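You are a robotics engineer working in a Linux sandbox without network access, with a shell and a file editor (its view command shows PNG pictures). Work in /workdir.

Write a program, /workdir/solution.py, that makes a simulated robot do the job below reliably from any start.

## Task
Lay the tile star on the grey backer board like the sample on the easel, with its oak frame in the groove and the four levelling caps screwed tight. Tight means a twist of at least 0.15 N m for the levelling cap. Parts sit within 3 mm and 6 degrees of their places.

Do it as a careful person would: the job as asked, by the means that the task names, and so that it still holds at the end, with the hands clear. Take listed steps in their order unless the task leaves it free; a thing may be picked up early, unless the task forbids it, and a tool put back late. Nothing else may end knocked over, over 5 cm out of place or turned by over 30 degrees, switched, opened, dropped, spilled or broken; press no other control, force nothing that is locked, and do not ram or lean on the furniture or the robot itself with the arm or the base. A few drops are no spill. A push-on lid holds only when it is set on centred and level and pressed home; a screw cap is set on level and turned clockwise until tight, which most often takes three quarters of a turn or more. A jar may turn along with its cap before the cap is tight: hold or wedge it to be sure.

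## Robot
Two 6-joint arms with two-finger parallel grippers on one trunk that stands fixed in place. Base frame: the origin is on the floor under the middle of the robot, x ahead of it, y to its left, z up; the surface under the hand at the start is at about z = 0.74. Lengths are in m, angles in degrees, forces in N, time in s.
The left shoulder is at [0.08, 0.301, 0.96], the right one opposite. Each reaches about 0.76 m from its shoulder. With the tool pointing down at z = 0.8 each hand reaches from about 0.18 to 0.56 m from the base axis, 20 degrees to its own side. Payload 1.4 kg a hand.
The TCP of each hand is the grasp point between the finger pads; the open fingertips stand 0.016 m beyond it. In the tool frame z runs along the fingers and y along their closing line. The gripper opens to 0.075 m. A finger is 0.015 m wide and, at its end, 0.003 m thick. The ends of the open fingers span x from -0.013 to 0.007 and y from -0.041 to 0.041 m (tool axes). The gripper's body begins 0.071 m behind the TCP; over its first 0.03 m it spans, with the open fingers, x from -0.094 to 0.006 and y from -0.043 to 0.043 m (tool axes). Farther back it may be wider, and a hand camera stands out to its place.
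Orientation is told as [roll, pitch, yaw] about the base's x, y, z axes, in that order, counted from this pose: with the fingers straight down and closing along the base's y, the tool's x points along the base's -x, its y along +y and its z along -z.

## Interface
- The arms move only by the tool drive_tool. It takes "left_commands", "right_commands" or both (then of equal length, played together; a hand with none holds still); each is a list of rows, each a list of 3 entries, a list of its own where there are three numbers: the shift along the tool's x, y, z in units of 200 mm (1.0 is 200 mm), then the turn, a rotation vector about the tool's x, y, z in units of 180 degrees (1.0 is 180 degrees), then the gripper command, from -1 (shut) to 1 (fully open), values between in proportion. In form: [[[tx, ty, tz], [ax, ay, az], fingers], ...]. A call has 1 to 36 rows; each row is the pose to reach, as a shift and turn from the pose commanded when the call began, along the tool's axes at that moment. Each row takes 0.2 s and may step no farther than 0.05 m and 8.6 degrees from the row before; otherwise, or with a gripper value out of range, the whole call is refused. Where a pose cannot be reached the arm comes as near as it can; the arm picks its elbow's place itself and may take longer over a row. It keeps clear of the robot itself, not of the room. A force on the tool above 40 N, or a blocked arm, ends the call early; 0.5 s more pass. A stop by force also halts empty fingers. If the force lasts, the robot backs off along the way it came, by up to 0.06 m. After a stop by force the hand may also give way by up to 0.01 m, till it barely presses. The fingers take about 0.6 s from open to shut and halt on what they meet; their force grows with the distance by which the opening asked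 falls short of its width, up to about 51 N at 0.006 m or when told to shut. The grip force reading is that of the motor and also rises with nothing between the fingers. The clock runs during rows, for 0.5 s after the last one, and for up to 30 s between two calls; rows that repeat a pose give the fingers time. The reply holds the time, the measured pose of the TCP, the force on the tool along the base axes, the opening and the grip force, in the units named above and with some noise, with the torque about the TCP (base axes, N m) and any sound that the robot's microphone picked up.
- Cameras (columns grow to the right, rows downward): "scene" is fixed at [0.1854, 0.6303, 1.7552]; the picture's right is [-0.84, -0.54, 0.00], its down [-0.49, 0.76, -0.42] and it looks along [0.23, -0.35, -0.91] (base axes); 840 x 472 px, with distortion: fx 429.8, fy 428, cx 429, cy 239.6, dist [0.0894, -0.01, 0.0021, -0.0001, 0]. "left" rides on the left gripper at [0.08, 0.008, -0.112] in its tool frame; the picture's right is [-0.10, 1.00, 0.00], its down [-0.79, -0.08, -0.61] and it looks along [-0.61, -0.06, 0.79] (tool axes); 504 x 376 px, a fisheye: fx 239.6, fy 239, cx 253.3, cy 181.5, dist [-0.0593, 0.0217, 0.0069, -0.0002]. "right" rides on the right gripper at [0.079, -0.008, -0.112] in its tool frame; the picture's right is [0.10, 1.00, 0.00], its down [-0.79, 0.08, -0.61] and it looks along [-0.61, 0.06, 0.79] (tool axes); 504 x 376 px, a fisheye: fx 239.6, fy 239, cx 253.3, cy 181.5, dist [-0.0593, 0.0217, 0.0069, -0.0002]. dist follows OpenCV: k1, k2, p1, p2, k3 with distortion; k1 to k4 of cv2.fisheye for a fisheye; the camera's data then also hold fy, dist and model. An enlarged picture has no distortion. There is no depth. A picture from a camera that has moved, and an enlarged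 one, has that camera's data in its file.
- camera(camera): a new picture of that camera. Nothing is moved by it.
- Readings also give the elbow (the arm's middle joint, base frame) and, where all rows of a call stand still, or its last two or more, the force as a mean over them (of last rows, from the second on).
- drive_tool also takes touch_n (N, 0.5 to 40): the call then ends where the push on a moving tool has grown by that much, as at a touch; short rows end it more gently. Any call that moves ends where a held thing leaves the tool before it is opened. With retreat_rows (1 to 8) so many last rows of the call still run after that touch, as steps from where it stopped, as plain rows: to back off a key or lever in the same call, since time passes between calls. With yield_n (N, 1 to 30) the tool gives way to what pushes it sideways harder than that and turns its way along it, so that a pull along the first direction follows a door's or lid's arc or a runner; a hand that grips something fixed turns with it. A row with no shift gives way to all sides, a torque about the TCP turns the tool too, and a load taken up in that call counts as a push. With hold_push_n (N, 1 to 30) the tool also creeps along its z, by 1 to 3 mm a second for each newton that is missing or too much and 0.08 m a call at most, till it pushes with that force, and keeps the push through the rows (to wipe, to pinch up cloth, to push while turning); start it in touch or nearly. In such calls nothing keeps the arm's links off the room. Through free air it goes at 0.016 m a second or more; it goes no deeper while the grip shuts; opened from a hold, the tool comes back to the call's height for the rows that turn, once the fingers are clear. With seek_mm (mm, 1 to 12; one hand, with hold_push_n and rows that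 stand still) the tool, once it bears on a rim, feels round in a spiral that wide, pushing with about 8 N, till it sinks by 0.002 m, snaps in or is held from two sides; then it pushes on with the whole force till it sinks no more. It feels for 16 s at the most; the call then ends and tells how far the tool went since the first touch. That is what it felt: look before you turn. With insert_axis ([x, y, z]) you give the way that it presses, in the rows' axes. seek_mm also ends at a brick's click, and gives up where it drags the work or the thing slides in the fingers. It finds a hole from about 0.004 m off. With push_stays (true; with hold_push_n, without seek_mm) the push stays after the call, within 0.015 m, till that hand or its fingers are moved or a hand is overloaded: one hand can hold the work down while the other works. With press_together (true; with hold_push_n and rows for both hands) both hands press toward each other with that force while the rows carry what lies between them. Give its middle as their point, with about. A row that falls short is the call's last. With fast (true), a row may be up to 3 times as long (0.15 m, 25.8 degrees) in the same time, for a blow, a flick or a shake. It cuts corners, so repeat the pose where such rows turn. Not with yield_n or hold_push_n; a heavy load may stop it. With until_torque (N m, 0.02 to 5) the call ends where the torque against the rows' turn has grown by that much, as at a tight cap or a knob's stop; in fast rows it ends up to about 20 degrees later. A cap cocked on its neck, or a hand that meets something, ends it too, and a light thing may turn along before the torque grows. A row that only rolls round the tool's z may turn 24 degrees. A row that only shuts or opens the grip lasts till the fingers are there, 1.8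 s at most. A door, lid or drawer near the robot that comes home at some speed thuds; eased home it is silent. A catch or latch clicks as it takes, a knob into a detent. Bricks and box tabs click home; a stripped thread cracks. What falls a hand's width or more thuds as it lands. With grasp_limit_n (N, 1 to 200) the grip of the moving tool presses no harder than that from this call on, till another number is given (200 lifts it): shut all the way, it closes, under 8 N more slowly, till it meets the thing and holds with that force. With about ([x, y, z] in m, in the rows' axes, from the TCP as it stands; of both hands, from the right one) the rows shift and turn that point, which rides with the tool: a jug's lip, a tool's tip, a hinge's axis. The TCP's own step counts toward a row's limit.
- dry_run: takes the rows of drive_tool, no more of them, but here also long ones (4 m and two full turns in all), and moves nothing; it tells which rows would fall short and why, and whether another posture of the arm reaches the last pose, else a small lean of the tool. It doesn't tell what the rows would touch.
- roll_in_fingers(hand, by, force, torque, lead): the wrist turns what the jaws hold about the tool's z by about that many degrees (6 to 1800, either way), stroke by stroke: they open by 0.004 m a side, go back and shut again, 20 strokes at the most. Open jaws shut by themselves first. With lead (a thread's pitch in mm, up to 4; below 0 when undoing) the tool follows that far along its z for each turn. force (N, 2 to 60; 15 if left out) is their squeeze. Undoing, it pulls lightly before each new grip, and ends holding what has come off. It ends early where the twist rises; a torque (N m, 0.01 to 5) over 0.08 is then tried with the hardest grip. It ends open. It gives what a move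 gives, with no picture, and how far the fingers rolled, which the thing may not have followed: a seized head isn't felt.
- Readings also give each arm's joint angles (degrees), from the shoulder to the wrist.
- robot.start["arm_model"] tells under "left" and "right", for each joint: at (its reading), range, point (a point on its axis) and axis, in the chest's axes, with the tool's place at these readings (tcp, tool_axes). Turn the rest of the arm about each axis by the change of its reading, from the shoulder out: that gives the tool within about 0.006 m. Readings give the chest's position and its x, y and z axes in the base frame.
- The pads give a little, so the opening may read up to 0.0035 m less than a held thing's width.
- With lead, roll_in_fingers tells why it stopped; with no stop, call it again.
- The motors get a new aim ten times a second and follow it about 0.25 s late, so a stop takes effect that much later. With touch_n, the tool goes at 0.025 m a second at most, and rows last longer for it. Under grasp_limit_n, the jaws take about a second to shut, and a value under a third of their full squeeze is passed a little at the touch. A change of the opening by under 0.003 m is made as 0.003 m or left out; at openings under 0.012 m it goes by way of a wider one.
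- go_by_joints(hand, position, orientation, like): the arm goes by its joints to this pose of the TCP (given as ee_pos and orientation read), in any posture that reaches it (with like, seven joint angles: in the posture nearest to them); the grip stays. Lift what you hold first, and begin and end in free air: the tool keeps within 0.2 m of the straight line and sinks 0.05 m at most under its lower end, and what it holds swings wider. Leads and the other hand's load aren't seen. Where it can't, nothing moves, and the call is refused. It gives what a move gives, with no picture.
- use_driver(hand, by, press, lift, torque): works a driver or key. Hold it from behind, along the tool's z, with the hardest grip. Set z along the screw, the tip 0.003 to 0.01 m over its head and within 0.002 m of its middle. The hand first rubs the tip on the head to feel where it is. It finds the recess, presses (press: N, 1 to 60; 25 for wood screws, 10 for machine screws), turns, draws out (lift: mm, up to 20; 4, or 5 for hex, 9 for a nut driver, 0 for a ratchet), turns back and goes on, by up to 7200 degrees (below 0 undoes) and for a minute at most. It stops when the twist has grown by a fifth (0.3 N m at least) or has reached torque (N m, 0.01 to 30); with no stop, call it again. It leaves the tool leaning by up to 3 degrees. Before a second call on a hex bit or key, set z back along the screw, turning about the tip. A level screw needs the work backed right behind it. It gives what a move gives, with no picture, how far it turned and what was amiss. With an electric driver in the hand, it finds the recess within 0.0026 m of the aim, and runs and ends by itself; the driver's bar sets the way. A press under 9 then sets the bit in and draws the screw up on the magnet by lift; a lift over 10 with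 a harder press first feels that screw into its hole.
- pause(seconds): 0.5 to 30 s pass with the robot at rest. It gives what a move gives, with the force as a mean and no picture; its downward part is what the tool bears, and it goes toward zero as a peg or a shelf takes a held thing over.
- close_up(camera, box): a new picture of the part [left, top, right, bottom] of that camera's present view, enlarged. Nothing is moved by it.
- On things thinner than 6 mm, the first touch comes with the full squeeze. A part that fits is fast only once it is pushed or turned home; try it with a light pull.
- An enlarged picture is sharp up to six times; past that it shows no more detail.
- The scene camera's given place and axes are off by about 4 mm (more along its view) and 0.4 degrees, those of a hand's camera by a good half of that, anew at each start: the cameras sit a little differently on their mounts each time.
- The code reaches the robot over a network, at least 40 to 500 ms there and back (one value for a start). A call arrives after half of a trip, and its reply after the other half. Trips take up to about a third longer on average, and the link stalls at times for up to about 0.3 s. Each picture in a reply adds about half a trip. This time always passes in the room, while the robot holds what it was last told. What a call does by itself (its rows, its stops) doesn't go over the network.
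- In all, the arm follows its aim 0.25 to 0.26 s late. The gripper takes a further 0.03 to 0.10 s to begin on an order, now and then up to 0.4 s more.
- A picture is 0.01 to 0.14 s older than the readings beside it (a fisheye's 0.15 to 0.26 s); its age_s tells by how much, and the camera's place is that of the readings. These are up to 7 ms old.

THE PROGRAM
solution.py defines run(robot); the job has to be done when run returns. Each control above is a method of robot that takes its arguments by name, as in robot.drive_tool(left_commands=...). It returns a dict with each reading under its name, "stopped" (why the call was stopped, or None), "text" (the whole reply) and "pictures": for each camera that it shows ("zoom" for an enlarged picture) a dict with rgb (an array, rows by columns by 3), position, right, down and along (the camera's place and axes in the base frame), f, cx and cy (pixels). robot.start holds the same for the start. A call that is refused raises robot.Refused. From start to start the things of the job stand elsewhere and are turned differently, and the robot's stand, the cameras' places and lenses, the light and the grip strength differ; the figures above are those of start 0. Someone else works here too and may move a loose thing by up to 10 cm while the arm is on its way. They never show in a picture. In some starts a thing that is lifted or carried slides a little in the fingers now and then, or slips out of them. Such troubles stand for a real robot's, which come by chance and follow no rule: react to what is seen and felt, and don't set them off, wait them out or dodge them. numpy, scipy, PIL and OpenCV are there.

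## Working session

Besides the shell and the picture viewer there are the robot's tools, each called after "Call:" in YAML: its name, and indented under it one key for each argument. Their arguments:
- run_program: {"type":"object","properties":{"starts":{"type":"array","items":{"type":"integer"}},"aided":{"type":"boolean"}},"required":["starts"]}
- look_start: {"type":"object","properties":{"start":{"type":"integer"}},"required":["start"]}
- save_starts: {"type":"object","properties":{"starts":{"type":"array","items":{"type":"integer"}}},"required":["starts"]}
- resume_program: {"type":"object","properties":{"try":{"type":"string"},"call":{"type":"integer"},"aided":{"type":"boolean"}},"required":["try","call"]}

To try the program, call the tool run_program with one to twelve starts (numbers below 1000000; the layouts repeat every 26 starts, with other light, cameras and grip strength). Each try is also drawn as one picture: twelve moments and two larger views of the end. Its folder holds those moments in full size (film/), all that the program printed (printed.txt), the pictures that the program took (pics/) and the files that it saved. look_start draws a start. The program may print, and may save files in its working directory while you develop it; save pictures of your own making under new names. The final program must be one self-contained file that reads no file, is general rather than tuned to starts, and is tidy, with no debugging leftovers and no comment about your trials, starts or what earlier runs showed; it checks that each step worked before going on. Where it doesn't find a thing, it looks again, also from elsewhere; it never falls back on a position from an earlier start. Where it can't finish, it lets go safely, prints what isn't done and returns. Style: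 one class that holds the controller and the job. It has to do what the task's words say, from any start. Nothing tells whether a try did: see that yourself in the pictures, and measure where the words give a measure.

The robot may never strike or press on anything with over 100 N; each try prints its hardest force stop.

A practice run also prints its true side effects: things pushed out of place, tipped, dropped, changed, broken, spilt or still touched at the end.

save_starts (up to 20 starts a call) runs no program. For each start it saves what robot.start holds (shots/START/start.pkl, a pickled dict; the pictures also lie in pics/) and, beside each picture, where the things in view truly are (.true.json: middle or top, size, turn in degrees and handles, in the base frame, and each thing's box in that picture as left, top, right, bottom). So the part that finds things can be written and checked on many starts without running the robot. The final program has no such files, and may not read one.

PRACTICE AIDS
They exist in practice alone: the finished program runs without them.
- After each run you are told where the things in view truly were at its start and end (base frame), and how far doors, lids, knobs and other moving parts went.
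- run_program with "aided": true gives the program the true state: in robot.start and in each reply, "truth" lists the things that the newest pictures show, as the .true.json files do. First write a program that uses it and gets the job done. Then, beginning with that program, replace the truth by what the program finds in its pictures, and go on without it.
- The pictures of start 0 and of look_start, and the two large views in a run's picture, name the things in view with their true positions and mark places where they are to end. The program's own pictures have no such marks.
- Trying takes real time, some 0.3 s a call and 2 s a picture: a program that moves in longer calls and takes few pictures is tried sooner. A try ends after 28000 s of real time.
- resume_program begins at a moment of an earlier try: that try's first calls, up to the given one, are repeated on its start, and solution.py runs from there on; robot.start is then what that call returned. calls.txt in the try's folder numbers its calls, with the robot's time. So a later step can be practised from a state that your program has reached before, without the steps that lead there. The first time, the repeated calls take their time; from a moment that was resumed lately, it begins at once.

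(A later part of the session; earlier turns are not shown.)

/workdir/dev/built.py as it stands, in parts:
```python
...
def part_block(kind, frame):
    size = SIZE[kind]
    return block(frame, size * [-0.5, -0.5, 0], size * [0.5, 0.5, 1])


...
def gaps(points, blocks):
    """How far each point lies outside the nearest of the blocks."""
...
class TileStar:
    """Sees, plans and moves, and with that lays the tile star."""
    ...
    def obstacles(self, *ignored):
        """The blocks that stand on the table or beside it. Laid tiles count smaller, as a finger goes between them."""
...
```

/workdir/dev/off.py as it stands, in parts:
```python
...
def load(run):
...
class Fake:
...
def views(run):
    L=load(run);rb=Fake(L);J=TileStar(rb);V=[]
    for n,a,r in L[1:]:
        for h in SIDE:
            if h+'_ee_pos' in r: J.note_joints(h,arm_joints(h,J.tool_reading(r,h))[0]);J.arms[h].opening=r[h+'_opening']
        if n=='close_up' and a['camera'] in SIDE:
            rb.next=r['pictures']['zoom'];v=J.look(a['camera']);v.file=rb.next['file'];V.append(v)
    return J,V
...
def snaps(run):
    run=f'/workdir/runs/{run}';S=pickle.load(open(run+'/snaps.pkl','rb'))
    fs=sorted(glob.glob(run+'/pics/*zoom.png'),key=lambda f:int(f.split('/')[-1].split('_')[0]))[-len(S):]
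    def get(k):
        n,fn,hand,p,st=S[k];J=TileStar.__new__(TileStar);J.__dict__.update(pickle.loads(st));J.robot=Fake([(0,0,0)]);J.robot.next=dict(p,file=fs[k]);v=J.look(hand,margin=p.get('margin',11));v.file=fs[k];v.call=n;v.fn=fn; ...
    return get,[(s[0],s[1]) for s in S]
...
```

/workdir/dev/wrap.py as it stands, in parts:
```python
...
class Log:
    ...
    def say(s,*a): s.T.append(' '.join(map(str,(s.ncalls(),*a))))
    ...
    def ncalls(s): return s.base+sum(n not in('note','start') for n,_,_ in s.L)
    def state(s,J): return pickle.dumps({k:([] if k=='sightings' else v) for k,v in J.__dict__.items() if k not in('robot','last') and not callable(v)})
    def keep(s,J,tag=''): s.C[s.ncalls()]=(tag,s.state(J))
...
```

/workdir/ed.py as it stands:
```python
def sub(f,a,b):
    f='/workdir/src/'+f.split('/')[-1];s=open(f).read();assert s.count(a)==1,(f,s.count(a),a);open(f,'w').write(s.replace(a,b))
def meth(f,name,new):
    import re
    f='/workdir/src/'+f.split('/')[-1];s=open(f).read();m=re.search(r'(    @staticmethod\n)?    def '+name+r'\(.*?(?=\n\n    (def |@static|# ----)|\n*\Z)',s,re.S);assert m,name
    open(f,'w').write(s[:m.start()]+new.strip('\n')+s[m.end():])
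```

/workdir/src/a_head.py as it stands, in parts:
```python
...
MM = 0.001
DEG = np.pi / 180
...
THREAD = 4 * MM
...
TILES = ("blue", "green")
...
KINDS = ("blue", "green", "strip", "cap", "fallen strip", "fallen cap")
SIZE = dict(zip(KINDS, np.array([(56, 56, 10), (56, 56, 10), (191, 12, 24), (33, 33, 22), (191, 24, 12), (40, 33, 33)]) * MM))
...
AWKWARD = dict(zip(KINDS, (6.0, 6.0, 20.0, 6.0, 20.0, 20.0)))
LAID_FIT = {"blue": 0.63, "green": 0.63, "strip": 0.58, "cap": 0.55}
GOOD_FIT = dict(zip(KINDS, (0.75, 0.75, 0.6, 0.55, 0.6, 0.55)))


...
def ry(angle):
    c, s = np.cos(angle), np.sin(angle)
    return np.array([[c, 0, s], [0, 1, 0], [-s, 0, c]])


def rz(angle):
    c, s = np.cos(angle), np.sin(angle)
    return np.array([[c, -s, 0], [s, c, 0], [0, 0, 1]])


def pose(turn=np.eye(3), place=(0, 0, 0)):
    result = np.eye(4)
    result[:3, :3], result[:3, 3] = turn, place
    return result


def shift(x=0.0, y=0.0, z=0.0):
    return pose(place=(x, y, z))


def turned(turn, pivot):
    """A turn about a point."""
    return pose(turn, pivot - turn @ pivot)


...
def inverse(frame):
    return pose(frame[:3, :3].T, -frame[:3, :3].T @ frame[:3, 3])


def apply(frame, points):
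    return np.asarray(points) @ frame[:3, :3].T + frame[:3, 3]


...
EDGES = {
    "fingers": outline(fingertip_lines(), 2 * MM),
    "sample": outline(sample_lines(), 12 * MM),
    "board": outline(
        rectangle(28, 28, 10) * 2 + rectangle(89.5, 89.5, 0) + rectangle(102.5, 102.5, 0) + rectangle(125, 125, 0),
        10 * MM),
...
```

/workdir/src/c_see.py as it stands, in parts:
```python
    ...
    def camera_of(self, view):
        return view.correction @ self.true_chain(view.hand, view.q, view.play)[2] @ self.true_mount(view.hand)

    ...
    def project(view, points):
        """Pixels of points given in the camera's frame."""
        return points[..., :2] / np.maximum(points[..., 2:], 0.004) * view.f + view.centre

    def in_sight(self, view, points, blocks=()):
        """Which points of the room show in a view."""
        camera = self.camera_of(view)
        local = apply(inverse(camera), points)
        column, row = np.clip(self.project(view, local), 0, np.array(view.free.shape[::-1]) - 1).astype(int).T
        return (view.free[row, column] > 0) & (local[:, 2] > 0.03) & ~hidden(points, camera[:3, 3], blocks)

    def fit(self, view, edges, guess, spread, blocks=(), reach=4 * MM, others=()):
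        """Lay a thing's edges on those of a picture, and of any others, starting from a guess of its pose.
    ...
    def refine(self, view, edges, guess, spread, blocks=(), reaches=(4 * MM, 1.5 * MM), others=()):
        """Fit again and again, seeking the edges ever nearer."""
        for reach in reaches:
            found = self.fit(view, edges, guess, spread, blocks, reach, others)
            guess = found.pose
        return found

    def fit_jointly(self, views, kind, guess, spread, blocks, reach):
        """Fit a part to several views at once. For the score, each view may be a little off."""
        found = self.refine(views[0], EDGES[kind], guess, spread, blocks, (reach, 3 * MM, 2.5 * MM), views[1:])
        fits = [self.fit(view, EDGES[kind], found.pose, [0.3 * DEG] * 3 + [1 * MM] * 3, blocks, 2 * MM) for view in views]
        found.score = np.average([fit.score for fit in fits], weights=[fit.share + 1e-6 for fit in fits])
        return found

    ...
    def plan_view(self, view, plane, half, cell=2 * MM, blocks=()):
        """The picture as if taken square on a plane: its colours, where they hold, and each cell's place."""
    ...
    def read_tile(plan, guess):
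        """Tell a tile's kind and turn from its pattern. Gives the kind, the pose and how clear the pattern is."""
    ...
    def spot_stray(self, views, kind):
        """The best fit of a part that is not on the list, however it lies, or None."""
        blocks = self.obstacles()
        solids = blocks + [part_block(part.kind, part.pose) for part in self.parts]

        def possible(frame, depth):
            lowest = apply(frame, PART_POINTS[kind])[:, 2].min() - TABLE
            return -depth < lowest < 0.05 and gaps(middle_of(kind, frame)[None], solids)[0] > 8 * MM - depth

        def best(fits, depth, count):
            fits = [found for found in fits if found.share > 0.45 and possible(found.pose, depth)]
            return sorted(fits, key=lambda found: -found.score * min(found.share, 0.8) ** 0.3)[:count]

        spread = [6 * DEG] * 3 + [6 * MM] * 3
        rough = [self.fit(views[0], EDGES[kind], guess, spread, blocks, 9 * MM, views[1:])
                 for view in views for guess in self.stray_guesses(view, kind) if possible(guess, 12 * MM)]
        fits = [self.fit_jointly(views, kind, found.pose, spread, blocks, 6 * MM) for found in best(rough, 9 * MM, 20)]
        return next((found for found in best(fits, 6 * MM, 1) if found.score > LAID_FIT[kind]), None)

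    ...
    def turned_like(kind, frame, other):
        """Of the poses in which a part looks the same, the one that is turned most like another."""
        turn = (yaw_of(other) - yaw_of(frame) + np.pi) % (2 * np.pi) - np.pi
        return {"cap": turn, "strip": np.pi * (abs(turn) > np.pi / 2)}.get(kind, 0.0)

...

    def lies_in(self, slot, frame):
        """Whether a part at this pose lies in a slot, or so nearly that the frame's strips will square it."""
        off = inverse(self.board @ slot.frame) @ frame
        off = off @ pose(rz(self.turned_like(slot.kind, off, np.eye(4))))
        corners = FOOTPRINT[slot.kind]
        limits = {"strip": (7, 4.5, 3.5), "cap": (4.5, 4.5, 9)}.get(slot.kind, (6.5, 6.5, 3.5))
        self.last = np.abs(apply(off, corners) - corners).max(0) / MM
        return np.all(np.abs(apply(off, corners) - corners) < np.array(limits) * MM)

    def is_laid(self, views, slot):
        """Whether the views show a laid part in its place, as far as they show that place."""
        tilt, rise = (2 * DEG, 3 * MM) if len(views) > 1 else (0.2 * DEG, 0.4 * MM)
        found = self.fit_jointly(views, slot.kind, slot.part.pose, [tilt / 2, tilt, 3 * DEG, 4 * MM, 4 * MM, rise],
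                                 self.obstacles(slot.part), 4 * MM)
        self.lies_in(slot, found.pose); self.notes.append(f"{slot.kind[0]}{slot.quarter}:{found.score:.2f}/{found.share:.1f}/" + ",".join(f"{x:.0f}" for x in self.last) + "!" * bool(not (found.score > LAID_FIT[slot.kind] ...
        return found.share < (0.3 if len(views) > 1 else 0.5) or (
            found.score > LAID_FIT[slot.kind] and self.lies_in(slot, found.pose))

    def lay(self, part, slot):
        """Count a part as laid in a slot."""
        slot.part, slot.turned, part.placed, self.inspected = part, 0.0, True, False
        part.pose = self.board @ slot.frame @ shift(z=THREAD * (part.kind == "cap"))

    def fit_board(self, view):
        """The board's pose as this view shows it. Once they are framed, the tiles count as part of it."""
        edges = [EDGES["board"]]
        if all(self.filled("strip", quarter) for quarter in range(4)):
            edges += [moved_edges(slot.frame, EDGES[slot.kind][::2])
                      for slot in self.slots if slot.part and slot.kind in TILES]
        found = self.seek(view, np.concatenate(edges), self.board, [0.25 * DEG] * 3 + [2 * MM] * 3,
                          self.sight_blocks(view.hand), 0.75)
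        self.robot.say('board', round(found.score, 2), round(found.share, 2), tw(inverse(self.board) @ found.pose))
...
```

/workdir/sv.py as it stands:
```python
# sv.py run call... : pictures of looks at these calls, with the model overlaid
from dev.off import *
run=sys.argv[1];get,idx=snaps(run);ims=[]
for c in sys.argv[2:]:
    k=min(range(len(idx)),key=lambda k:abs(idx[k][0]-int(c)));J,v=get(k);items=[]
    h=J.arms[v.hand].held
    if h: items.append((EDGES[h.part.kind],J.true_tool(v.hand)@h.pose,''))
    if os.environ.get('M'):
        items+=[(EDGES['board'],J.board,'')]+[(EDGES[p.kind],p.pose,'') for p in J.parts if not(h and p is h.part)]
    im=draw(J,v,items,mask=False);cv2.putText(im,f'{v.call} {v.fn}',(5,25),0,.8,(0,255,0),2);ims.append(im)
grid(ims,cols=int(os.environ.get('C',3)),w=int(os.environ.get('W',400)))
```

View /workdir/v/a.png

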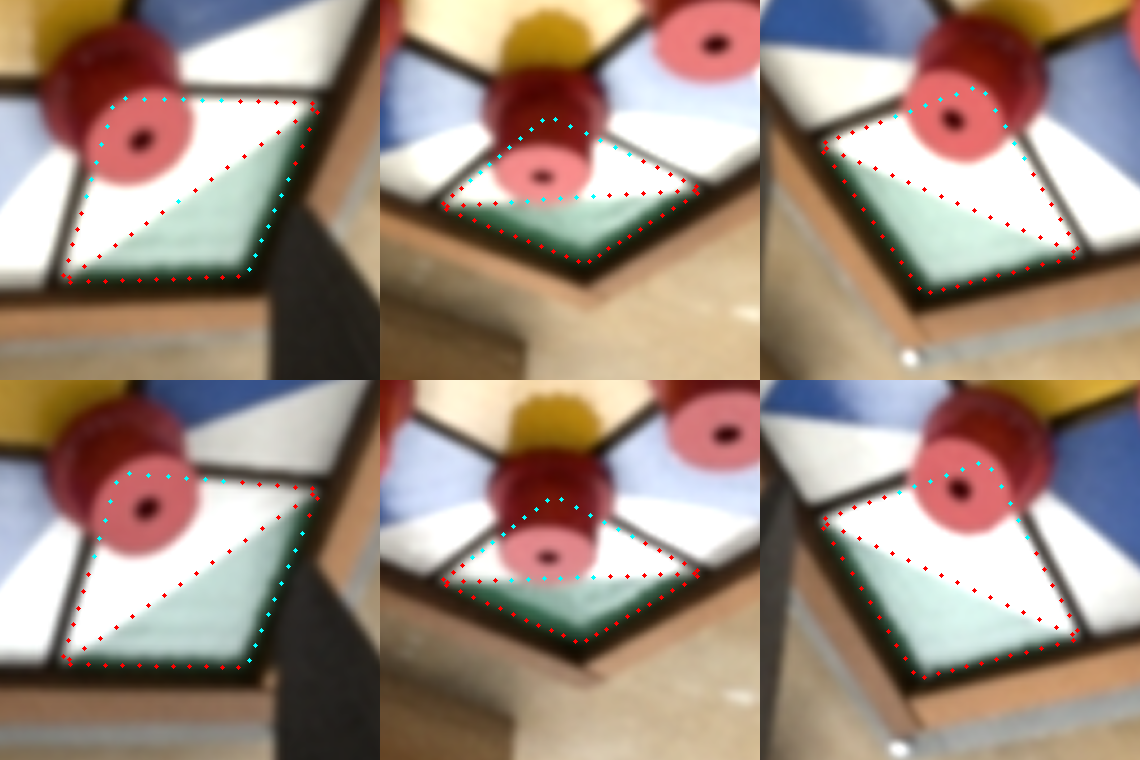

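```bash
cd /workdir && awk '$1>360' runs/046_start11/say.txt | grep -E "SEAT strip|miss|held|END|seen|MOVE|board" | sed 's/  */ /g;s/\[ /[/g' | awk '/SEAT strip/{p=1} p{print} /END/{p=0}' | cut -c1-100 | head -40; cat > t67.py <<'P'
import glob,re,sys,collections
R=collections.defaultdict(list)
for f in sorted(glob.glob('runs/0[3-9]*/say.txt')):
    if int(f[5:8])<int(sys.argv[1]): continue
    L=[re.sub(r'\s+',' ',l.strip()).replace('[ ','[') for l in open(f)]
    for i,l in enumerate(L):
        w=l.split()
        if len(w)>6 and w[1]=='SEAT' and w[2]=='strip' and w[6]!='19':
            out=[]
            for m in L[i+1:i+14]:
                if ' SEAT ' in m or ' seen ' in m or ' END ' in m: break
                if ' miss ' in m: v=[float(x) for x in m.split('[')[1].rstrip(']').split()];out.append(f'{v[0]:.0f},{v[1]:.0f},{v[2]:.0f},p{v[4]:.1f}')
            R[w[3]+w[4][0]].append(f[6:8]+'_'+f[14:-8]+':'+'>'.join(out))
for k in sorted(R): print(k,*R[k])
P
python3 t67.py 38
```

```text
522 SEAT strip 3 right 42 5 2.7
524 held 0.52 0.7 [-3.9 -0.5 -0.5 1.2 -0.4 0.2]
524 board 0.9 0.14 [-0.4 0.5 -1.3 0.3 0.1 -0.1]
527 miss [2.6 -1.5 2.8 -0.3 -0.5 0. ]
531 board 0.85 0.19 [-0.2 1.1 -0.6 0.2 0.2 -0.1]
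531 END s3:0.86/0.7/13,1,2!
574 SEAT strip 3 right 42 5 2.7
576 held 0.47 0.55 [-2.6 0.9 -5.5 1.3 0. 0.5]
576 board 0.91 0.11 [-1.3 2.6 -1.3 0.2 0.1 0.2]
579 miss [-0.9 -0.8 -0.5 -0.1 0. 0.4]
583 board 0.87 0.2 [-0.6 1.3 -0.9 0.2 0.2 -0. ]
583 END s3:0.77/0.9/17,0,2!
634 SEAT strip 3 right 42 5 2.7
636 held 0.47 0.49 [-4. -0. -0.5 0.9 -3. 0. ]
636 board 0.91 0.12 [-1.1 2.2 -1.3 0.2 0. 0.2]
639 miss [1.6 -1.3 4.1 -0.2 -0.5 -0. ]
643 board 0.89 0.19 [-0.4 1.2 -0.8 0.1 0.3 -0.1]
643 END s3:0.78/0.7/2,1,1
650 SEAT strip 1 left 50 5 1.6
652 held 0.87 0.87 [-0.7 -0.2 -0. 0.7 -0.1 0.5]
652 board 0.89 0.32 [-0.7 0.6 -1.2 0. -0. -0.1]
655 miss [-0.5 -2.7 0.9 -0.2 0.5 0.5]
659 board 0.88 0.47 [-1.6 0.7 -0.6 -0.1 0.5 0.1]
659 END s1:0.87/0.9/1,1,1
0l 41_12:1,-0,-1,p-0.7 41_3:1,-3,-1,p-0.4 41_8:5,-2,2,p-0.7 46_18:1,-2,1,p-0.0
0r 41_2:-1,-2,1,p-0.2 41_7:-3,-3,-2,p0.6 46_15:-0,-2,0,p-0.0
1l 41_12:-0,-1,1,p0.2 41_2:0,-0,1,p-0.2 41_4:-3,-1,-1,p0.6 41_8:-0,-2,-0,p0.0 46_11:-0,-3,1,p0.5 46_15:0,-0,-0,p0.1 46_16:0,-0,1,p0.1 46_17:-1,-3,-0,p0.2 46_7:-1,-2,0,p0.0
1r 41_3:0,-3,-1,p-0.3 46_18:2,-4,-1,p-0.6
2l 41_2:4,-2,2,p-0.5 41_3:2,-2,4,p-0.9 41_4:1,-1,-0,p0.0 46_11:3,-4,-2,p-0.1 46_15:0,-3,1,p0.1 46_18:3,-2,1,p-0.3
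2r 41_12:-0,-3,-1,p-0.2 41_7:1,-3,-0,p-0.3 41_8:-0,-2,-0,p-0.0 46_16:-0,-1,2,p0.1 46_17:-2,-3,-1,p-0.3 46_7:-1,-3,-4,p-0.4
3l 41_7:-1,-21,15,p-1.3>1,-19,14,p-1.2>-2,-22,15,p-1.2 41_7:2,-4,9,p-1.1>-3,-20,10,p-1.0>0,-17,12,p-1.0 41_7:-1,-21,12,p-1.2>-1,-18,14,p-0.9>-1,-20,16,p-1.2 41_7:-0,-3,1,p-0.1 46_7:-1,-4,1,p0.1
3r 41_12:0,-2,0,p-0.1 41_2:-1,-2,-1,p0.1 41_3:1,-3,1,p-0.3 41_4:1,-1,-0,p-0.3 41_8:1,-2,0,p-0.2 46_11:-9,-1,-4,p1.9>4,-1,-1,p-0.6 46_11:10,-12,7,p-2.0>8,-11,6,p-1.9 46_11:1,-2,3,p-0.4 46_11:3,-2,3,p-0.5 46_11:-1,-1,-0,p0.0 46_11:2,-1,4,p-0.5 46_15:-0,-3,0,p0.0 46_16:-0,-2,-0,p-0.1 46_17:1,-2,-0,p-0.0 46_18:1,-3,0,p-0.3
```

```bash
cd /workdir && awk '$1>=291 && $1<=338' runs/046_start11/say.txt | grep -v -E "INSPECT|board" | sed 's/  */ /g;s/\[ /[/g' | cut -c1-120; M=1 C=4 W=380 python3 sv.py 046_start11 311 317 332 334
```

```text
291 FOUND 0.97 1.0 green [631.3 25.3 757. 0.3 0.2 0.4]
291 MOVE strip right False [0.58 -0.13] [0.37 -0.07] 90 1.0
294 seen 0.79 0.86 [0.9 0.6 -5.9 -0.3 -0.7 -0.1]
296 down [0.7 -0.5 0.9]
303 seen 0.8 1.0 [0.8 -1. -0.1 0. 0. 0.5]
311 seen 0.76 0.76 [2.7 -1. 3.5 0. 0. -0.1]
313 down [-0.2 -0.9 -0.4]
315 SEAT strip 3 right 42 5 2.7
317 held 0.55 0.58 [4.9 0.6 -5.1 2.5 1.3 0.5]
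320 miss [10.4 -11.5 7.2 -1. -2. -1.4]
322 held 0.38 0.5 [-5.8 -1.1 0.9 0.5 10.6 -0.5]
325 miss [8. -11.3 6. -1. -1.9 -1.6]
327 held 0.43 0.43 [-0. -0.4 -0. -0. -0. -0.3]
327 !! Setback: the part sits awry in the fingers
332 seen 0.72 0.74 [0.6 -0.4 1.7 0. 0. -1.1]
334 seen 0.81 0.7 [-9.6 0.2 2.4 0. 0. 0.1]
336 down [0. 0. 0.1]
338 SEAT strip 3 right 42 5 2.7
```

View /workdir/v/a.png

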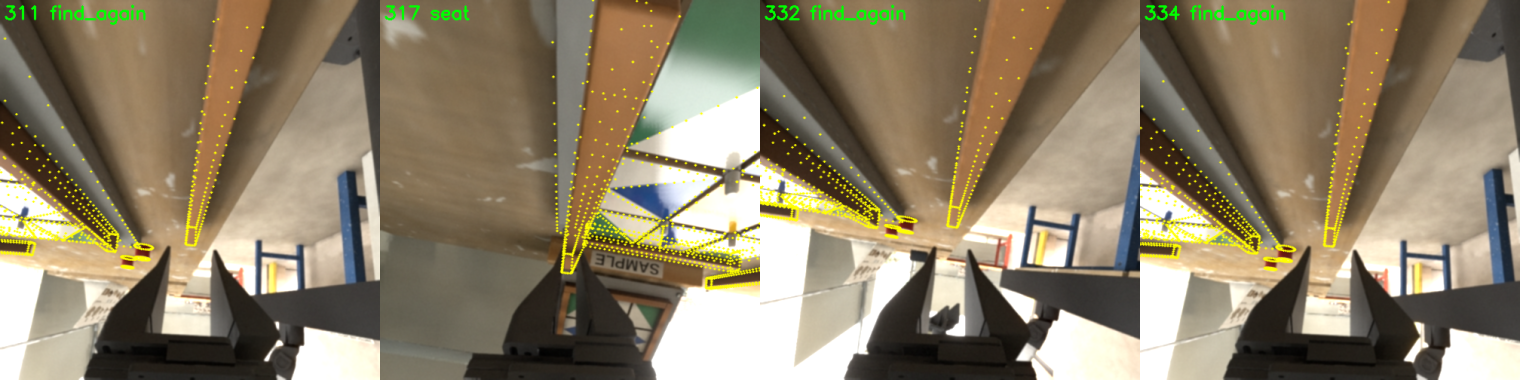

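```bash
cd /workdir && cat > /tmp/p1.py <<'P'
from ed import *
meth('src/c_see.py','fit_jointly','''    def fit_jointly(self, views, edges, guess, spread, blocks, reaches):
        """Fit a part to several views at once. For the score, each view may be a little off."""
        found = self.refine(views[0], edges, guess, spread, blocks, reaches, views[1:])
        fits = [self.fit(view, edges, found.pose, [0.3 * DEG] * 3 + [1 * MM] * 3, blocks, 2 * MM) for view in views]
        found.score = np.average([fit.score for fit in fits], weights=[fit.share + 1e-6 for fit in fits])
        return found
''')
sub('src/c_see.py','''        fits = [self.fit_jointly(views, kind, found.pose, spread, blocks, 6 * MM) for found in best(rough, 9 * MM, 20)]''',
'''        fits = [self.fit_jointly(views, EDGES[kind], found.pose, spread, blocks, (6 * MM, 3 * MM, 2.5 * MM))
                for found in best(rough, 9 * MM, 20)]''')
meth('src/c_see.py','lies_in','''    def lies_in(self, slot, frame):
        """Whether a part at this pose lies in a slot, or so nearly that the frame's strips will square it."""
        off = inverse(self.board @ slot.frame) @ frame
        off = off @ pose(rz(self.turned_like(slot.kind, off, np.eye(4))))
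        corners = FOOTPRINT[slot.kind]
        self.last = np.abs(apply(off, corners) - corners).max(0) / MM
        return np.all(np.abs(apply(off, corners) - corners) < LEEWAY[slot.kind])
''')
meth('src/c_see.py','is_laid','''    def is_laid(self, views, slot):
        """Whether the views show a part in a slot, as far as they show that slot.

        A tile's glaze mirrors the strips beside it, so its edges there do not count.
        It takes several views to tell a strip whose head rests on the end of the groove.
        """
        kind, edges, blocks = slot.kind, EDGES[slot.kind], self.obstacles(slot.part)
        due = self.board @ slot.frame @ shift(z=THREAD * (kind == "cap"))
        if kind in TILES:
            strips = [part_block("strip", each.part.pose) for each in self.slots if each.kind == "strip" and each.part]
            edges = edges[gaps(apply(due, edges[:, 0]), strips) > 2.5 * MM]
        spread = np.r_[0.1 * DEG, 0.1 * DEG, 2 * DEG, LEEWAY[kind] * [0.3, 0.3, 0.05]]
        found = self.fit_jointly(views, edges, due, spread, blocks, (4 * MM, 2 * MM))
        laid = found.score > LAID_FIT[kind] and self.lies_in(slot, found.pose)
        self.lies_in(slot, found.pose); self.info = [found.score, found.share, self.last, 0]
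        if laid and kind == "strip" and len(views) > 1:
            raised = due @ shift(3 * MM) @ turned(ry(-1.6 * DEG), SIZE[kind] * [-0.5, 0, 0])
            self.info[3] = self.fit_jointly(views, edges, raised, spread, blocks, (4 * MM, 2 * MM)).score
            laid = self.info[3] < found.score + 0.02
        self.notes.append(f"{kind[0]}{slot.quarter}:{found.score:.2f}/{found.share:.1f}/" + ",".join(f"{x:.0f}" for x in self.last) + f"/{self.info[3]:.2f}" * (self.info[3] > 0) + "!" * bool(not laid and found.share > (0.3 if len(views) > 1 else 0.5)))
        return laid or found.share < (0.3 if len(views) > 1 else 0.5)
''')
sub('src/a_head.py','''LAID_FIT = {"blue": 0.63, "green": 0.63, "strip": 0.58, "cap": 0.55}
''','''LAID_FIT = {"blue": 0.63, "green": 0.63, "strip": 0.58, "cap": 0.55}
LEEWAY = dict(zip(KINDS, np.array([(6.5, 6.5, 3.5), (6.5, 6.5, 3.5), (7, 3.5, 3.5), (4.5, 4.5, 9)]) * MM))
''')
P
PYTHONPATH=. python3 /tmp/p1.py; sed -i "s/not in('robot','last')/not in('robot','last','info')/" dev/wrap.py
cat > t65.py <<'P'
from dev.off import *
D=pickle.load(open('v/insp.pkl','rb'));R=[]
for run,call,d,V in D:
    J=TileStar.__new__(TileStar);J.__dict__.update(d);J.robot=Fake([(0,0,0)]);out=[];J.notes=[]
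    for v in V: v.rgb=v.rgb.astype(np.float32)
    for s in J.slots:
        if s.tight: continue
        ok=J.is_laid(V,s);sc,sh,off,h=J.info;R.append((run,call,s.kind,s.quarter,bool(s.part),ok,sc,sh,off,h))
        if bool(s.part)!=ok or s.part and (sc<.75 or h>sc-.02) or not s.part and sc>.55: out.append('+-'[not s.part]+J.notes[-1])
    if out: print(run[2:3]+run[9:],call,*out)
pickle.dump(R,open('v/R.pkl','wb'))
P
export OMP_NUM_THREADS=1; time python3 t65.py
```

```text
Traceback (most recent call last):
  File "/workdir/t65.py", line 8, in <module>
    ok=J.is_laid(V,s);sc,sh,off,h=J.info;R.append((run,call,s.kind,s.quarter,bool(s.part),ok,sc,sh,off,h))
  File "/workdir/dev/built.py", line 973, in is_laid
    self.notes.append(f"{kind[0]}{slot.quarter}:{found.score:.2f}/{found.share:.1f}/" + ",".join(f"{x:.0f}" for x in self.last) + f"/{self.info[3]:.2f}" * (self.info[3] > 0) + "!" * bool(not laid and found.share > (0.3 if len(views) > 1 else 0.5)))
                                                                                                                                  ~~~~~~~~~~~~~~~~~~~~~~~^~~~~~~~~~~~~~~~~~~~
TypeError: can't multiply sequence by non-int of type 'numpy.bool'

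real	0m1.542s
user	0m1.294s
sys	0m0.206s
```

```bash
cd /workdir && sed -i 's/\* (self.info\[3\] > 0)/* bool(self.info[3] > 0)/' src/c_see.py; export OMP_NUM_THREADS=1; time python3 t65.py | cut -c1-260
```

```text
611 260 +s3:0.77/0.8/1,1,0/0.82!
611 309 -s3:0.87/0.8/1,2,0/0.74
611 353 +s3:0.77/0.8/1,0,0/0.82!
611 424 -g3:0.93/0.6/0,0,0 -s3:0.86/0.8/1,2,0/0.76
611 503 -g3:0.58/0.9/1,4,0! -s3:0.87/0.8/1,2,1/0.74
611 537 +s3:0.79/0.8/1,0,0/0.82!
611 568 -s3:0.86/0.8/1,2,1/0.74
611 589 +s3:0.77/0.8/1,0,0/0.77
611 620 -s3:0.87/0.8/1,2,1/0.75
611 785 -s0:0.76/0.5/0,0,1/0.67 -s3:0.89/0.7/1,2,0/0.76
615 585 -g0:0.98/0.6/0,0,0
616 82 +s0:0.66/0.6/1,6,0! -s1:0.88/0.9/0,2,0/0.87 -s2:0.66/0.9/1,0,0/0.68!
616 158 +s0:0.46/0.6/1,5,0! -s1:0.76/0.9/0,2,0/0.86! -s2:0.65/0.9/1,0,0/0.69!
616 494 +s3:0.65/0.5/1,0,0/0.61
616 558 -s1:0.97/0.2/0,1,0/0.95 +s2:0.92/0.9/1,0,0/0.91 +s3:0.68/0.5/1,0,0/0.65
618 269 +s1:0.84/0.6/0,0,0/0.82
618 651 +s2:0.92/0.9/1,0,0/0.90
618 721 -g0:0.95/0.6/0,0,0
67 652 +s2:0.92/0.9/0,0,0/0.90
67 859 -g0:0.82/0.6/5,6,0 -s0:0.85/0.5/0,2,0/0.79
real	0m39.705s
user	0m37.715s
sys	0m0.317s
```

```bash
cd /workdir && sed -n '/def peaks/,/def spot_parts/p' src/c_see.py | tail -n +11
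```

```text
    def match(self, plan, valid, layers, probes, floor, count):
        """The best poses on a plan. For each yaw, probes lists (layer, point): where each layer should be high."""
        margin = int(max(np.abs(point).max() for _, points in probes for _, point in points) / plan.cell) + 2
        layers = [np.pad((layer * valid).astype(np.float32), margin) for layer in layers]
        size, valid = len(valid), np.pad(valid.astype(np.float32), margin)
        scores = []
        for _, points in probes:
            total, seen = np.zeros((2, size, size), np.float32)
            for layer, point in points:
                column, row = np.round(point[:2] / plan.cell).astype(int) + margin
                total += layers[layer][row:row + size, column:column + size]
                seen += valid[row:row + size, column:column + size]
            scores.append(total / np.maximum(seen, 0.8 * len(points)))
        best, turn = np.max(scores, 0), np.argmax(scores, 0)
        return [pose(plan.axes @ rz(probes[turn[cell]][0]), plan.places[cell])
                for cell in self.peaks(best, 0.016 / plan.cell, floor, count)]

    def match_squares(self, plan, edges, floor, count, blur=1.0):
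        """Likely poses, on the plan's level, of an outline that looks the same after a quarter turn."""
        rgb = cv2.GaussianBlur(plan.rgb, (0, 0), 0.7)
        dx, dy = (cv2.Sobel(rgb, -1, *order) / 8 for order in ((1, 0), (0, 1)))
        valid = cv2.erode(plan.valid.astype(np.uint8), np.ones((3, 3), np.uint8))
        changes = [np.linalg.norm(dx * np.sin(a) - dy * np.cos(a), axis=2) for a in np.arange(18) * 10 * DEG]
        changes = [np.maximum(changes[k] - 1.5 * changes[k - 9], 0) for k in range(18)]
        layers = [cv2.GaussianBlur(change / (change + 4) * valid, (0, 0), blur) for change in changes]
        probes = [(yaw, [(round(np.arctan2(tangent[1], tangent[0]) / (10 * DEG)) % 18, point)
                         for point, tangent in edges[:, :2] @ rz(yaw).T]) for yaw in np.arange(-45, 45, 5) * DEG]
        return self.match(plan, valid, layers, probes, floor, count)

    def spot_board(self, view):
        """Seek the board in a view whose camera may be some degrees off. Gives the best fit."""
        ahead = apply(self.camera_of(view), [0, 0, 0.2])
        spread = [3 * DEG] * 3 + [20 * MM] * 3
        fits = [SimpleNamespace(score=0.0, share=0.0)]
        for rise in (-0.02, -0.007, 0.007, 0.02):
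            plan = self.plan_view(view, flat(ahead, TABLE + BED_HEIGHT + rise, 0.0), 0.3, 3 * MM)
            for guess in self.match_squares(plan, EDGES["board"][::2], 0.05, 2, blur=1.3):
                fits.append(self.refine(view, EDGES["board"], guess, spread, reaches=(12 * MM, 5 * MM)))
        return max(fits, key=lambda found: found.score * min(found.share, 0.6))

    def fit_fingers(self, view):
        """Pin the camera's place on its mount by the fingertips in its picture."""
        arm = self.arms[view.hand]
        view.free[:] = 1
        view.free = cv2.erode(view.free, np.ones((11, 11), np.uint8), borderValue=0)
        tool = self.true_chain(view.hand, view.q, view.play)[2]
        fits = [self.fit(view, EDGES["fingers"], tool @ shift(x), [0.05 * DEG] * 3 + [3 * MM] * 3, reach=2.5 * MM)
                for x in (0, -2 * MM, 2 * MM)]
        found = max(fits, key=lambda fit: fit.score)
        if found.score > 0.7:
            arm.error[MOUNT] = to_twist(inverse(found.pose) @ tool @ from_twist(arm.error[MOUNT]))
            arm.usual[MOUNT][3:], arm.spread[MOUNT][3:] = arm.error[MOUNT][3:], 0.3 * MM
            self.calibrate()
        return found.score > 0.7

    @staticmethod
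    def redness(rgb):
        red, green, blue = np.moveaxis(rgb, -1, 0)
        return (red - 2 * green + blue) / (red + green + blue + 30)

    def spot_easel(self, view):
        """Seek the sample behind the board, by its cluster of red caps. Gives the best fit."""
        camera = self.camera_of(view)
        red = cv2.GaussianBlur(((self.redness(view.rgb) > 0.22) & (view.free > 0)).astype(np.float32), (0, 0), 20)
        fits = [SimpleNamespace(score=0.0)]
        for (row, column), behind in product(self.peaks(red, 30, 0.02, 3), np.arange(0.24, 0.42, 0.03)):
            ray = camera[:3, :3] @ np.r_[([column, row] - view.centre) / view.f, 1]
            caps = camera[:3, 3] + ray * (self.board[0, 3] + behind - camera[0, 3]) / max(ray[0], 0.1)
            if abs(caps[2] - TABLE - SAMPLE_HEIGHT) > 0.06:
                continue
            for yaw in (-10 * DEG, 0, 10 * DEG):
                guess = pose(rz(yaw) @ ry(-SAMPLE_TILT), caps) @ shift(z=-0.025)
                fits.append(self.refine(view, EDGES["sample"], guess, [0.1, 0.05, 0.1, 0.02, 0.02, 0.02],
                                        reaches=(15 * MM, 6 * MM)))
        return max(fits, key=lambda found: found.score)

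    def easel_blocks(self):
        if self.easel is None:
            return [block(self.board, (0.17, -0.17, -0.02), (0.45, 0.17, 0.3))]
        foot = pose(rz(yaw_of(self.easel)), [*self.easel[:2, 3], TABLE])
        return [block(self.easel, (-0.129, -0.131, -0.05), (0.129, 0.131, 0.023)),
                block(self.easel, (-0.05, -0.05, 0), (0.05, 0.05, 0.033)),
                block(foot, (-0.087, -0.142, 0), (0.12, 0.142, 0.03)),
                block(foot, (-0.055, -0.12, 0), (0.11, 0.12, 0.06))]

    def board_block(self):
        return block(self.board, (-0.125, -0.125, -BED_HEIGHT), (0.125, 0.125, 0))

    @staticmethod
    def read_tile(plan, guess):
        """Tell a tile's kind and turn from its pattern. Gives the kind, the pose and how clear the pattern is."""
        x, y = np.meshgrid(*[np.arange(-24, 25, 3.0)] * 2)
        inside = {"blue": (28 - x - 2 * np.abs(y)) / 2.24, "green": (x + y) / 1.41}
        readings = []
        for (kind, depth), quarter in product(inside.items(), range(4)):
            frame = guess @ pose(rz(quarter * np.pi / 2))
            cells = (apply(frame, np.dstack([x, y, 0 * x]) * MM) - plan.places[0, 0]) @ plan.axes / plan.cell
            cells = cells.astype(np.float32)
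            colours = np.log(cv2.remap(plan.rgb, cells[..., 0], cells[..., 1], cv2.INTER_LINEAR) + 8)
            valid = cv2.remap(plan.valid.astype(np.uint8), cells[..., 0], cells[..., 1], cv2.INTER_NEAREST) > 0
            tinted, white = colours[(depth > 3) & valid], colours[(depth < -3) & valid]
            if min(len(tinted), len(white)) > 20:
                red, green, blue = tinted.mean(0) - white.mean(0)
                hue = blue - green if kind == "blue" else green - blue
                clear = -red / (tinted[:, 0].std() + white[:, 0].std() + 0.03)
                readings.append((clear if hue > 0 and green > red else 0.0, kind, frame))
        return max(readings, key=lambda reading: reading[0], default=(0.0, None, None))

    def blobs(self, plan, marked, count):
        """The middles of the largest patches of marked cells."""
        density = cv2.GaussianBlur((marked & plan.valid).astype(np.float32), (0, 0), 4)
        return [plan.places[cell] for cell in self.peaks(density, 10, 0.3, count)]

    def match_tiles(self, plan, count):
        """The kinds and poses of the tiles whose tops seem to lie in a plan."""
        squares = self.match_squares(plan, outline(rectangle(28, 28, 0), 8 * MM), 0.25, count)
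        readings = [self.read_tile(plan, square) for square in squares]
        return [(kind, frame @ shift(z=-SIZE[kind][2])) for clear, kind, frame in readings if clear > 1.0]

    def match_strips(self, plans, count):
        """The likely poses of bars that are oak in all the plans, on the first one's level."""
        valid = np.all([plan.valid for plan in plans], 0)
        warmth = np.array([np.log((plan.rgb[..., 0] + 4) / (plan.rgb[..., 1] + 4)) for plan in plans])
        oak = np.clip((warmth.min(0) - np.median(warmth[0][plans[0].valid]) - 0.05) / 0.08, 0, 1)
        oak *= np.min([self.redness(plan.rgb) for plan in plans], 0) < 0.15
        oak = cv2.GaussianBlur(oak.astype(np.float32), (0, 0), 1.2)
        probes = [(yaw, [(0, rz(yaw)[:, 0] * along * MM) for along in range(-90, 91, 9)]
                   + [(1, rz(yaw) @ point * MM) for point in product((-102, 102), (-1, 1), (0,))]
                   + [(1, rz(yaw) @ point * MM) for point in product((-60, 0, 60), (-14, 14), (0,))])
                  for yaw in np.arange(0, 180, 3) * DEG]
        return self.match(plans[0], valid, [oak, 1 - oak], probes, 0.62, count)

    def spot_parts(self, view):
```

```bash
cd /workdir && cat > /tmp/p1.py <<'P'
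from ed import *
meth('src/c_see.py','is_laid','''    def colour_fits(self, views, kind, frame, blocks):
        """Whether the views show the colour of a kind of part at a pose, as far as they show that place."""
        spots = {"strip": [(x, 0, 15) for x in range(-90, 91, 6)], "cap": [(0, 0, z) for z in range(8, 16)]}
        points = apply(frame, np.array(spots[kind]) * MM)
        colours = []
        for view in views:
            shown = points[self.in_sight(view, points, blocks)]
            column, row = self.project(view, apply(inverse(self.camera_of(view)), shown)).astype(int).T
            colours += list(view.rgb[row, column])
        red, green, _ = np.reshape(colours, (-1, 3)).T
        self.warm = np.median(np.log((red + 4) / (green + 4))) if len(red) else np.nan
        return len(red) < 5 or np.median((red + 4) / (green + 4)) > 1.2

    def is_laid(self, views, slot):
        """Whether the views show a part in a slot, as far as they show that slot.

        A tile's glaze mirrors the strips beside it, so its edges there do not count.
        It takes several views to tell that a part lies tilted, as a strip with its head on the end of the groove.
        """
        kind, edges, blocks = slot.kind, EDGES[slot.kind], self.obstacles(slot.part)
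        due = self.board @ slot.frame @ shift(z=THREAD * (kind == "cap"))
        if kind in TILES:
            strips = [part_block("strip", each.part.pose) for each in self.slots if each.kind == "strip" and each.part]
            edges = edges[gaps(apply(due, edges[:, 0]), strips) > 2.5 * MM]
        spread = np.r_[0.1 * DEG, 0.1 * DEG, 2 * DEG, LEEWAY[kind] * [0.3, 0.3, 0.03]]
        found = self.fit_jointly(views, edges, due, spread, blocks, (4 * MM, 2 * MM))
        laid = found.score > LAID_FIT[kind] and self.lies_in(slot, found.pose)
        self.warm = 0
        if kind not in TILES: laid &= self.colour_fits(views, kind, found.pose, blocks)
        else:
            top = found.pose @ shift(z=SIZE[kind][2])
            self.warm = max(self.read_tile(self.plan_view(view, top, 0.035, 1 * MM, blocks), top)[0] for view in views)
        self.lies_in(slot, found.pose); self.info = [found.score, found.share, self.last, 0, self.warm, 0]
        if laid and len(views) > 1:
            tilted = self.fit_jointly(views, edges, due, np.r_[np.array([1, 2, 3]) * DEG, 4 * MM, 4 * MM, 3 * MM], blocks,
                                      (4 * MM, 3 * MM, 2.5 * MM))
            self.lies_in(slot, tilted.pose); self.info[3] = tilted.score; self.info[5] = self.last
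            laid = tilted.score < found.score + 0.015 or self.lies_in(slot, tilted.pose)
        self.notes.append(f"{kind[0]}{slot.quarter}:{found.score:.2f}/{found.share:.1f}/w{self.warm:.2f}/" + ",".join(f"{x:.0f}" for x in self.last) + f"/{self.info[3]:.2f}" * bool(self.info[3] > 0) + "!" * bool(not laid and found.share > (0.3 if len(views) > 1 else 0.5)))
        return laid or found.share < (0.3 if len(views) > 1 else 0.5)
''')
sub('src/a_head.py','''[(6.5, 6.5, 3.5), (6.5, 6.5, 3.5), (7, 3.5, 3.5), (4.5, 4.5, 9)]''','''[(6.5, 6.5, 5), (6.5, 6.5, 5), (7, 4, 5), (4.5, 4.5, 9)]''')
P
PYTHONPATH=. python3 /tmp/p1.py; sed -i "s/not in('robot','last','info')/not in('robot','last','info','warm')/" dev/wrap.py
cat > t65.py <<'P'
from dev.off import *
D=pickle.load(open('v/insp.pkl','rb'));R=[]
for run,call,d,V in D:
    J=TileStar.__new__(TileStar);J.__dict__.update(d);J.robot=Fake([(0,0,0)]);out=[];J.notes=[]
    for v in V: v.rgb=v.rgb.astype(np.float32)
    for s in J.slots:
        if s.tight: continue
        ok=J.is_laid(V,s);R.append((run,call,s.kind,s.quarter,bool(s.part),ok,*J.info))
        if bool(s.part)!=ok: out.append('+-'[not s.part]+J.notes[-1])
    if out: print(run[2:3]+run[9:],call,*out)
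for kind in SLOT:
  for pos in(1,0):
    X=np.array([(r[6],r[10]) for r in R if r[2]==kind and r[4]==pos and r[7]>.3])
    if len(X): print(kind,pos,len(X),'score',np.percentile(X[:,0],[0,5,50,95,100]).round(2),'warm',np.nanpercentile(X[:,1],[0,5,50,95,100]).round(2))
print('tilted z',sorted([(round(r[11][2]),r[2][0]) for r in R if r[4] and r[9]>0])[-12:])
P
cat > t68.py <<'P'
from dev.off import *
R=[]
for f in sorted(glob.glob('runs/046*/say.txt')):
    run=f.split('/')[1];get,idx=snaps(run);out=[]
    for l in open(f):
        w=l.split()
        if len(w)>2 and w[1]=='END' and (int(w[0])<300 or w[2][0]=='c'):
            k=[i for i,x in enumerate(idx) if x[0]<=int(w[0])][-1];J,v=get(k);J.robot.say=lambda *a:None;v.correction=J.board@inverse(J.fit_board(v));J.notes=[]
            for s in J.slots:
                if s.tight or s.kind=='cap' and not all(x.part for x in J.slots if x.kind!='cap'): continue
                ok=J.is_laid([v],s);R.append((run,int(w[0]),s.kind,s.quarter,bool(s.part),ok,*J.info))
                if bool(s.part)!=ok and J.info[1]>.5: out.append(w[0]+'+-'[not s.part]+J.notes[-1])
    print(run[2:3]+run[9:],*out)
for kind in SLOT:
  for pos in(1,0):
    X=np.array([(r[6],r[10]) for r in R if r[2]==kind and r[4]==pos and r[7]>.5])
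    if len(X): print(kind,pos,len(X),'score',np.percentile(X[:,0],[0,5,50,95,100]).round(2),'warm',np.nanpercentile(X[:,1],[0,5,50,95,100]).round(2))
P
export OMP_NUM_THREADS=1; python3 -c "import dev.off"; (python3 t65.py > /tmp/o1 2>&1 &  sleep 3; python3 t68.py > /tmp/o2 2>&1; wait); cut -c1-260 /tmp/o1; cut -c1-700 /tmp/o2
```

```text
611 260 +s3:0.77/0.8/w0.36/0,0,8/0.82!
611 353 +s3:0.77/0.8/w0.36/1,1,8/0.83!
611 424 -g3:0.93/0.6/w0.00/0,0,1/0.93
611 537 +s3:0.79/0.8/w0.36/1,1,9/0.85!
611 589 +s3:0.77/0.8/w0.36/1,1,13/0.84!
611 666 +s3:0.77/0.8/w0.36/1,1,6/0.79!
611 785 -s0:0.76/0.5/w0.34/1,9,7/0.77
615 585 -g0:0.98/0.6/w1.93/1,1,1/0.99
616 82 +s0:0.66/0.6/w0.37/1,6,0!
616 158 +s0:0.47/0.6/w0.31/1,6,0!
616 558 -s1:0.97/0.2/wnan/1,1,3/0.96
618 721 -g0:0.96/0.6/w1.86/0,1,2/0.97
67 859 -g0:0.81/0.6/w0.84/2,2,7 -s0:0.85/0.5/w0.36/1,4,3/0.85
blue 1 116 score [0.91 0.92 0.94 0.97 0.98] warm [ 0.92  1.27  5.94  9.48 21.52]
blue 0 8 score [0.29 0.3  0.39 0.4  0.41] warm [0.   0.   0.21 0.54 0.59]
green 1 111 score [0.82 0.92 0.96 0.99 0.99] warm [ 1.6   1.66  7.1  14.14 18.54]
green 0 13 score [0.32 0.32 0.44 0.97 0.98] warm [0.   0.   0.25 1.89 1.93]
strip 1 96 score [0.47 0.77 0.85 0.92 0.93] warm [0.26 0.3  0.34 0.37 0.41]
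strip 0 27 score [0.42 0.43 0.51 0.88 0.89] warm [-0.04 -0.04 -0.04  0.25  0.36]
cap 0 80 score [0.22 0.26 0.3  0.39 0.44] warm [-0.19 -0.08 -0.01  0.06  0.16]
tilted z [(4, 'g'), (4, 's'), (4, 's'), (4, 's'), (4, 's'), (4, 's'), (6, 's'), (8, 's'), (8, 's'), (9, 's'), (12, 's'), (13, 's')]
611 253+s3:0.45/0.6/w0.34/3,6,0!
615 241+s0:0.85/0.7/w0.13/1,1,0! 241-c1:0.59/1.0/w0.22/2,3,4
616 76+s0:0.45/0.7/w0.27/1,2,0! 151+s0:0.43/0.7/w0.27/1,4,0!
617 154-g0:0.74/0.5/w0.00/4,0,0
618 263+s0:0.81/0.7/w-0.02/0,0,0!
67 207+s0:0.94/0.5/w0.33/4,5,0! 230+s0:0.91/0.6/w0.13/1,2,0!
blue 1 178 score [0.82 0.89 0.94 0.98 0.98] warm [ 0.01  0.73  4.17 13.75 21.89]
blue 0 34 score [0.21 0.22 0.37 0.5  0.58] warm [0.   0.   0.06 0.82 0.91]
green 1 103 score [0.76 0.86 0.96 0.99 0.99] warm [ 0.    0.64  5.59 10.39 14.39]
green 0 69 score [0.13 0.18 0.46 0.59 0.74] warm [0.   0.   0.   0.55 0.82]
strip 1 64 score [0.43 0.65 0.84 0.93 0.96] warm [-0.02  0.27  0.33  0.39  0.41]
strip 0 30 score [0.16 0.21 0.4  0.62 0.7 ] warm [-0.07 -0.05 -0.01  0.09  0.18]
cap 1 16 score [0.77 0.8  0.85 0.9  0.9 ] warm [0.96 0.96 1.2  1.31 1.32]
cap 0 38 score [0.15 0.18 0.29 0.58 0.7 ] warm [-0.41 -0.13  0.01  0.23  0.27]
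```

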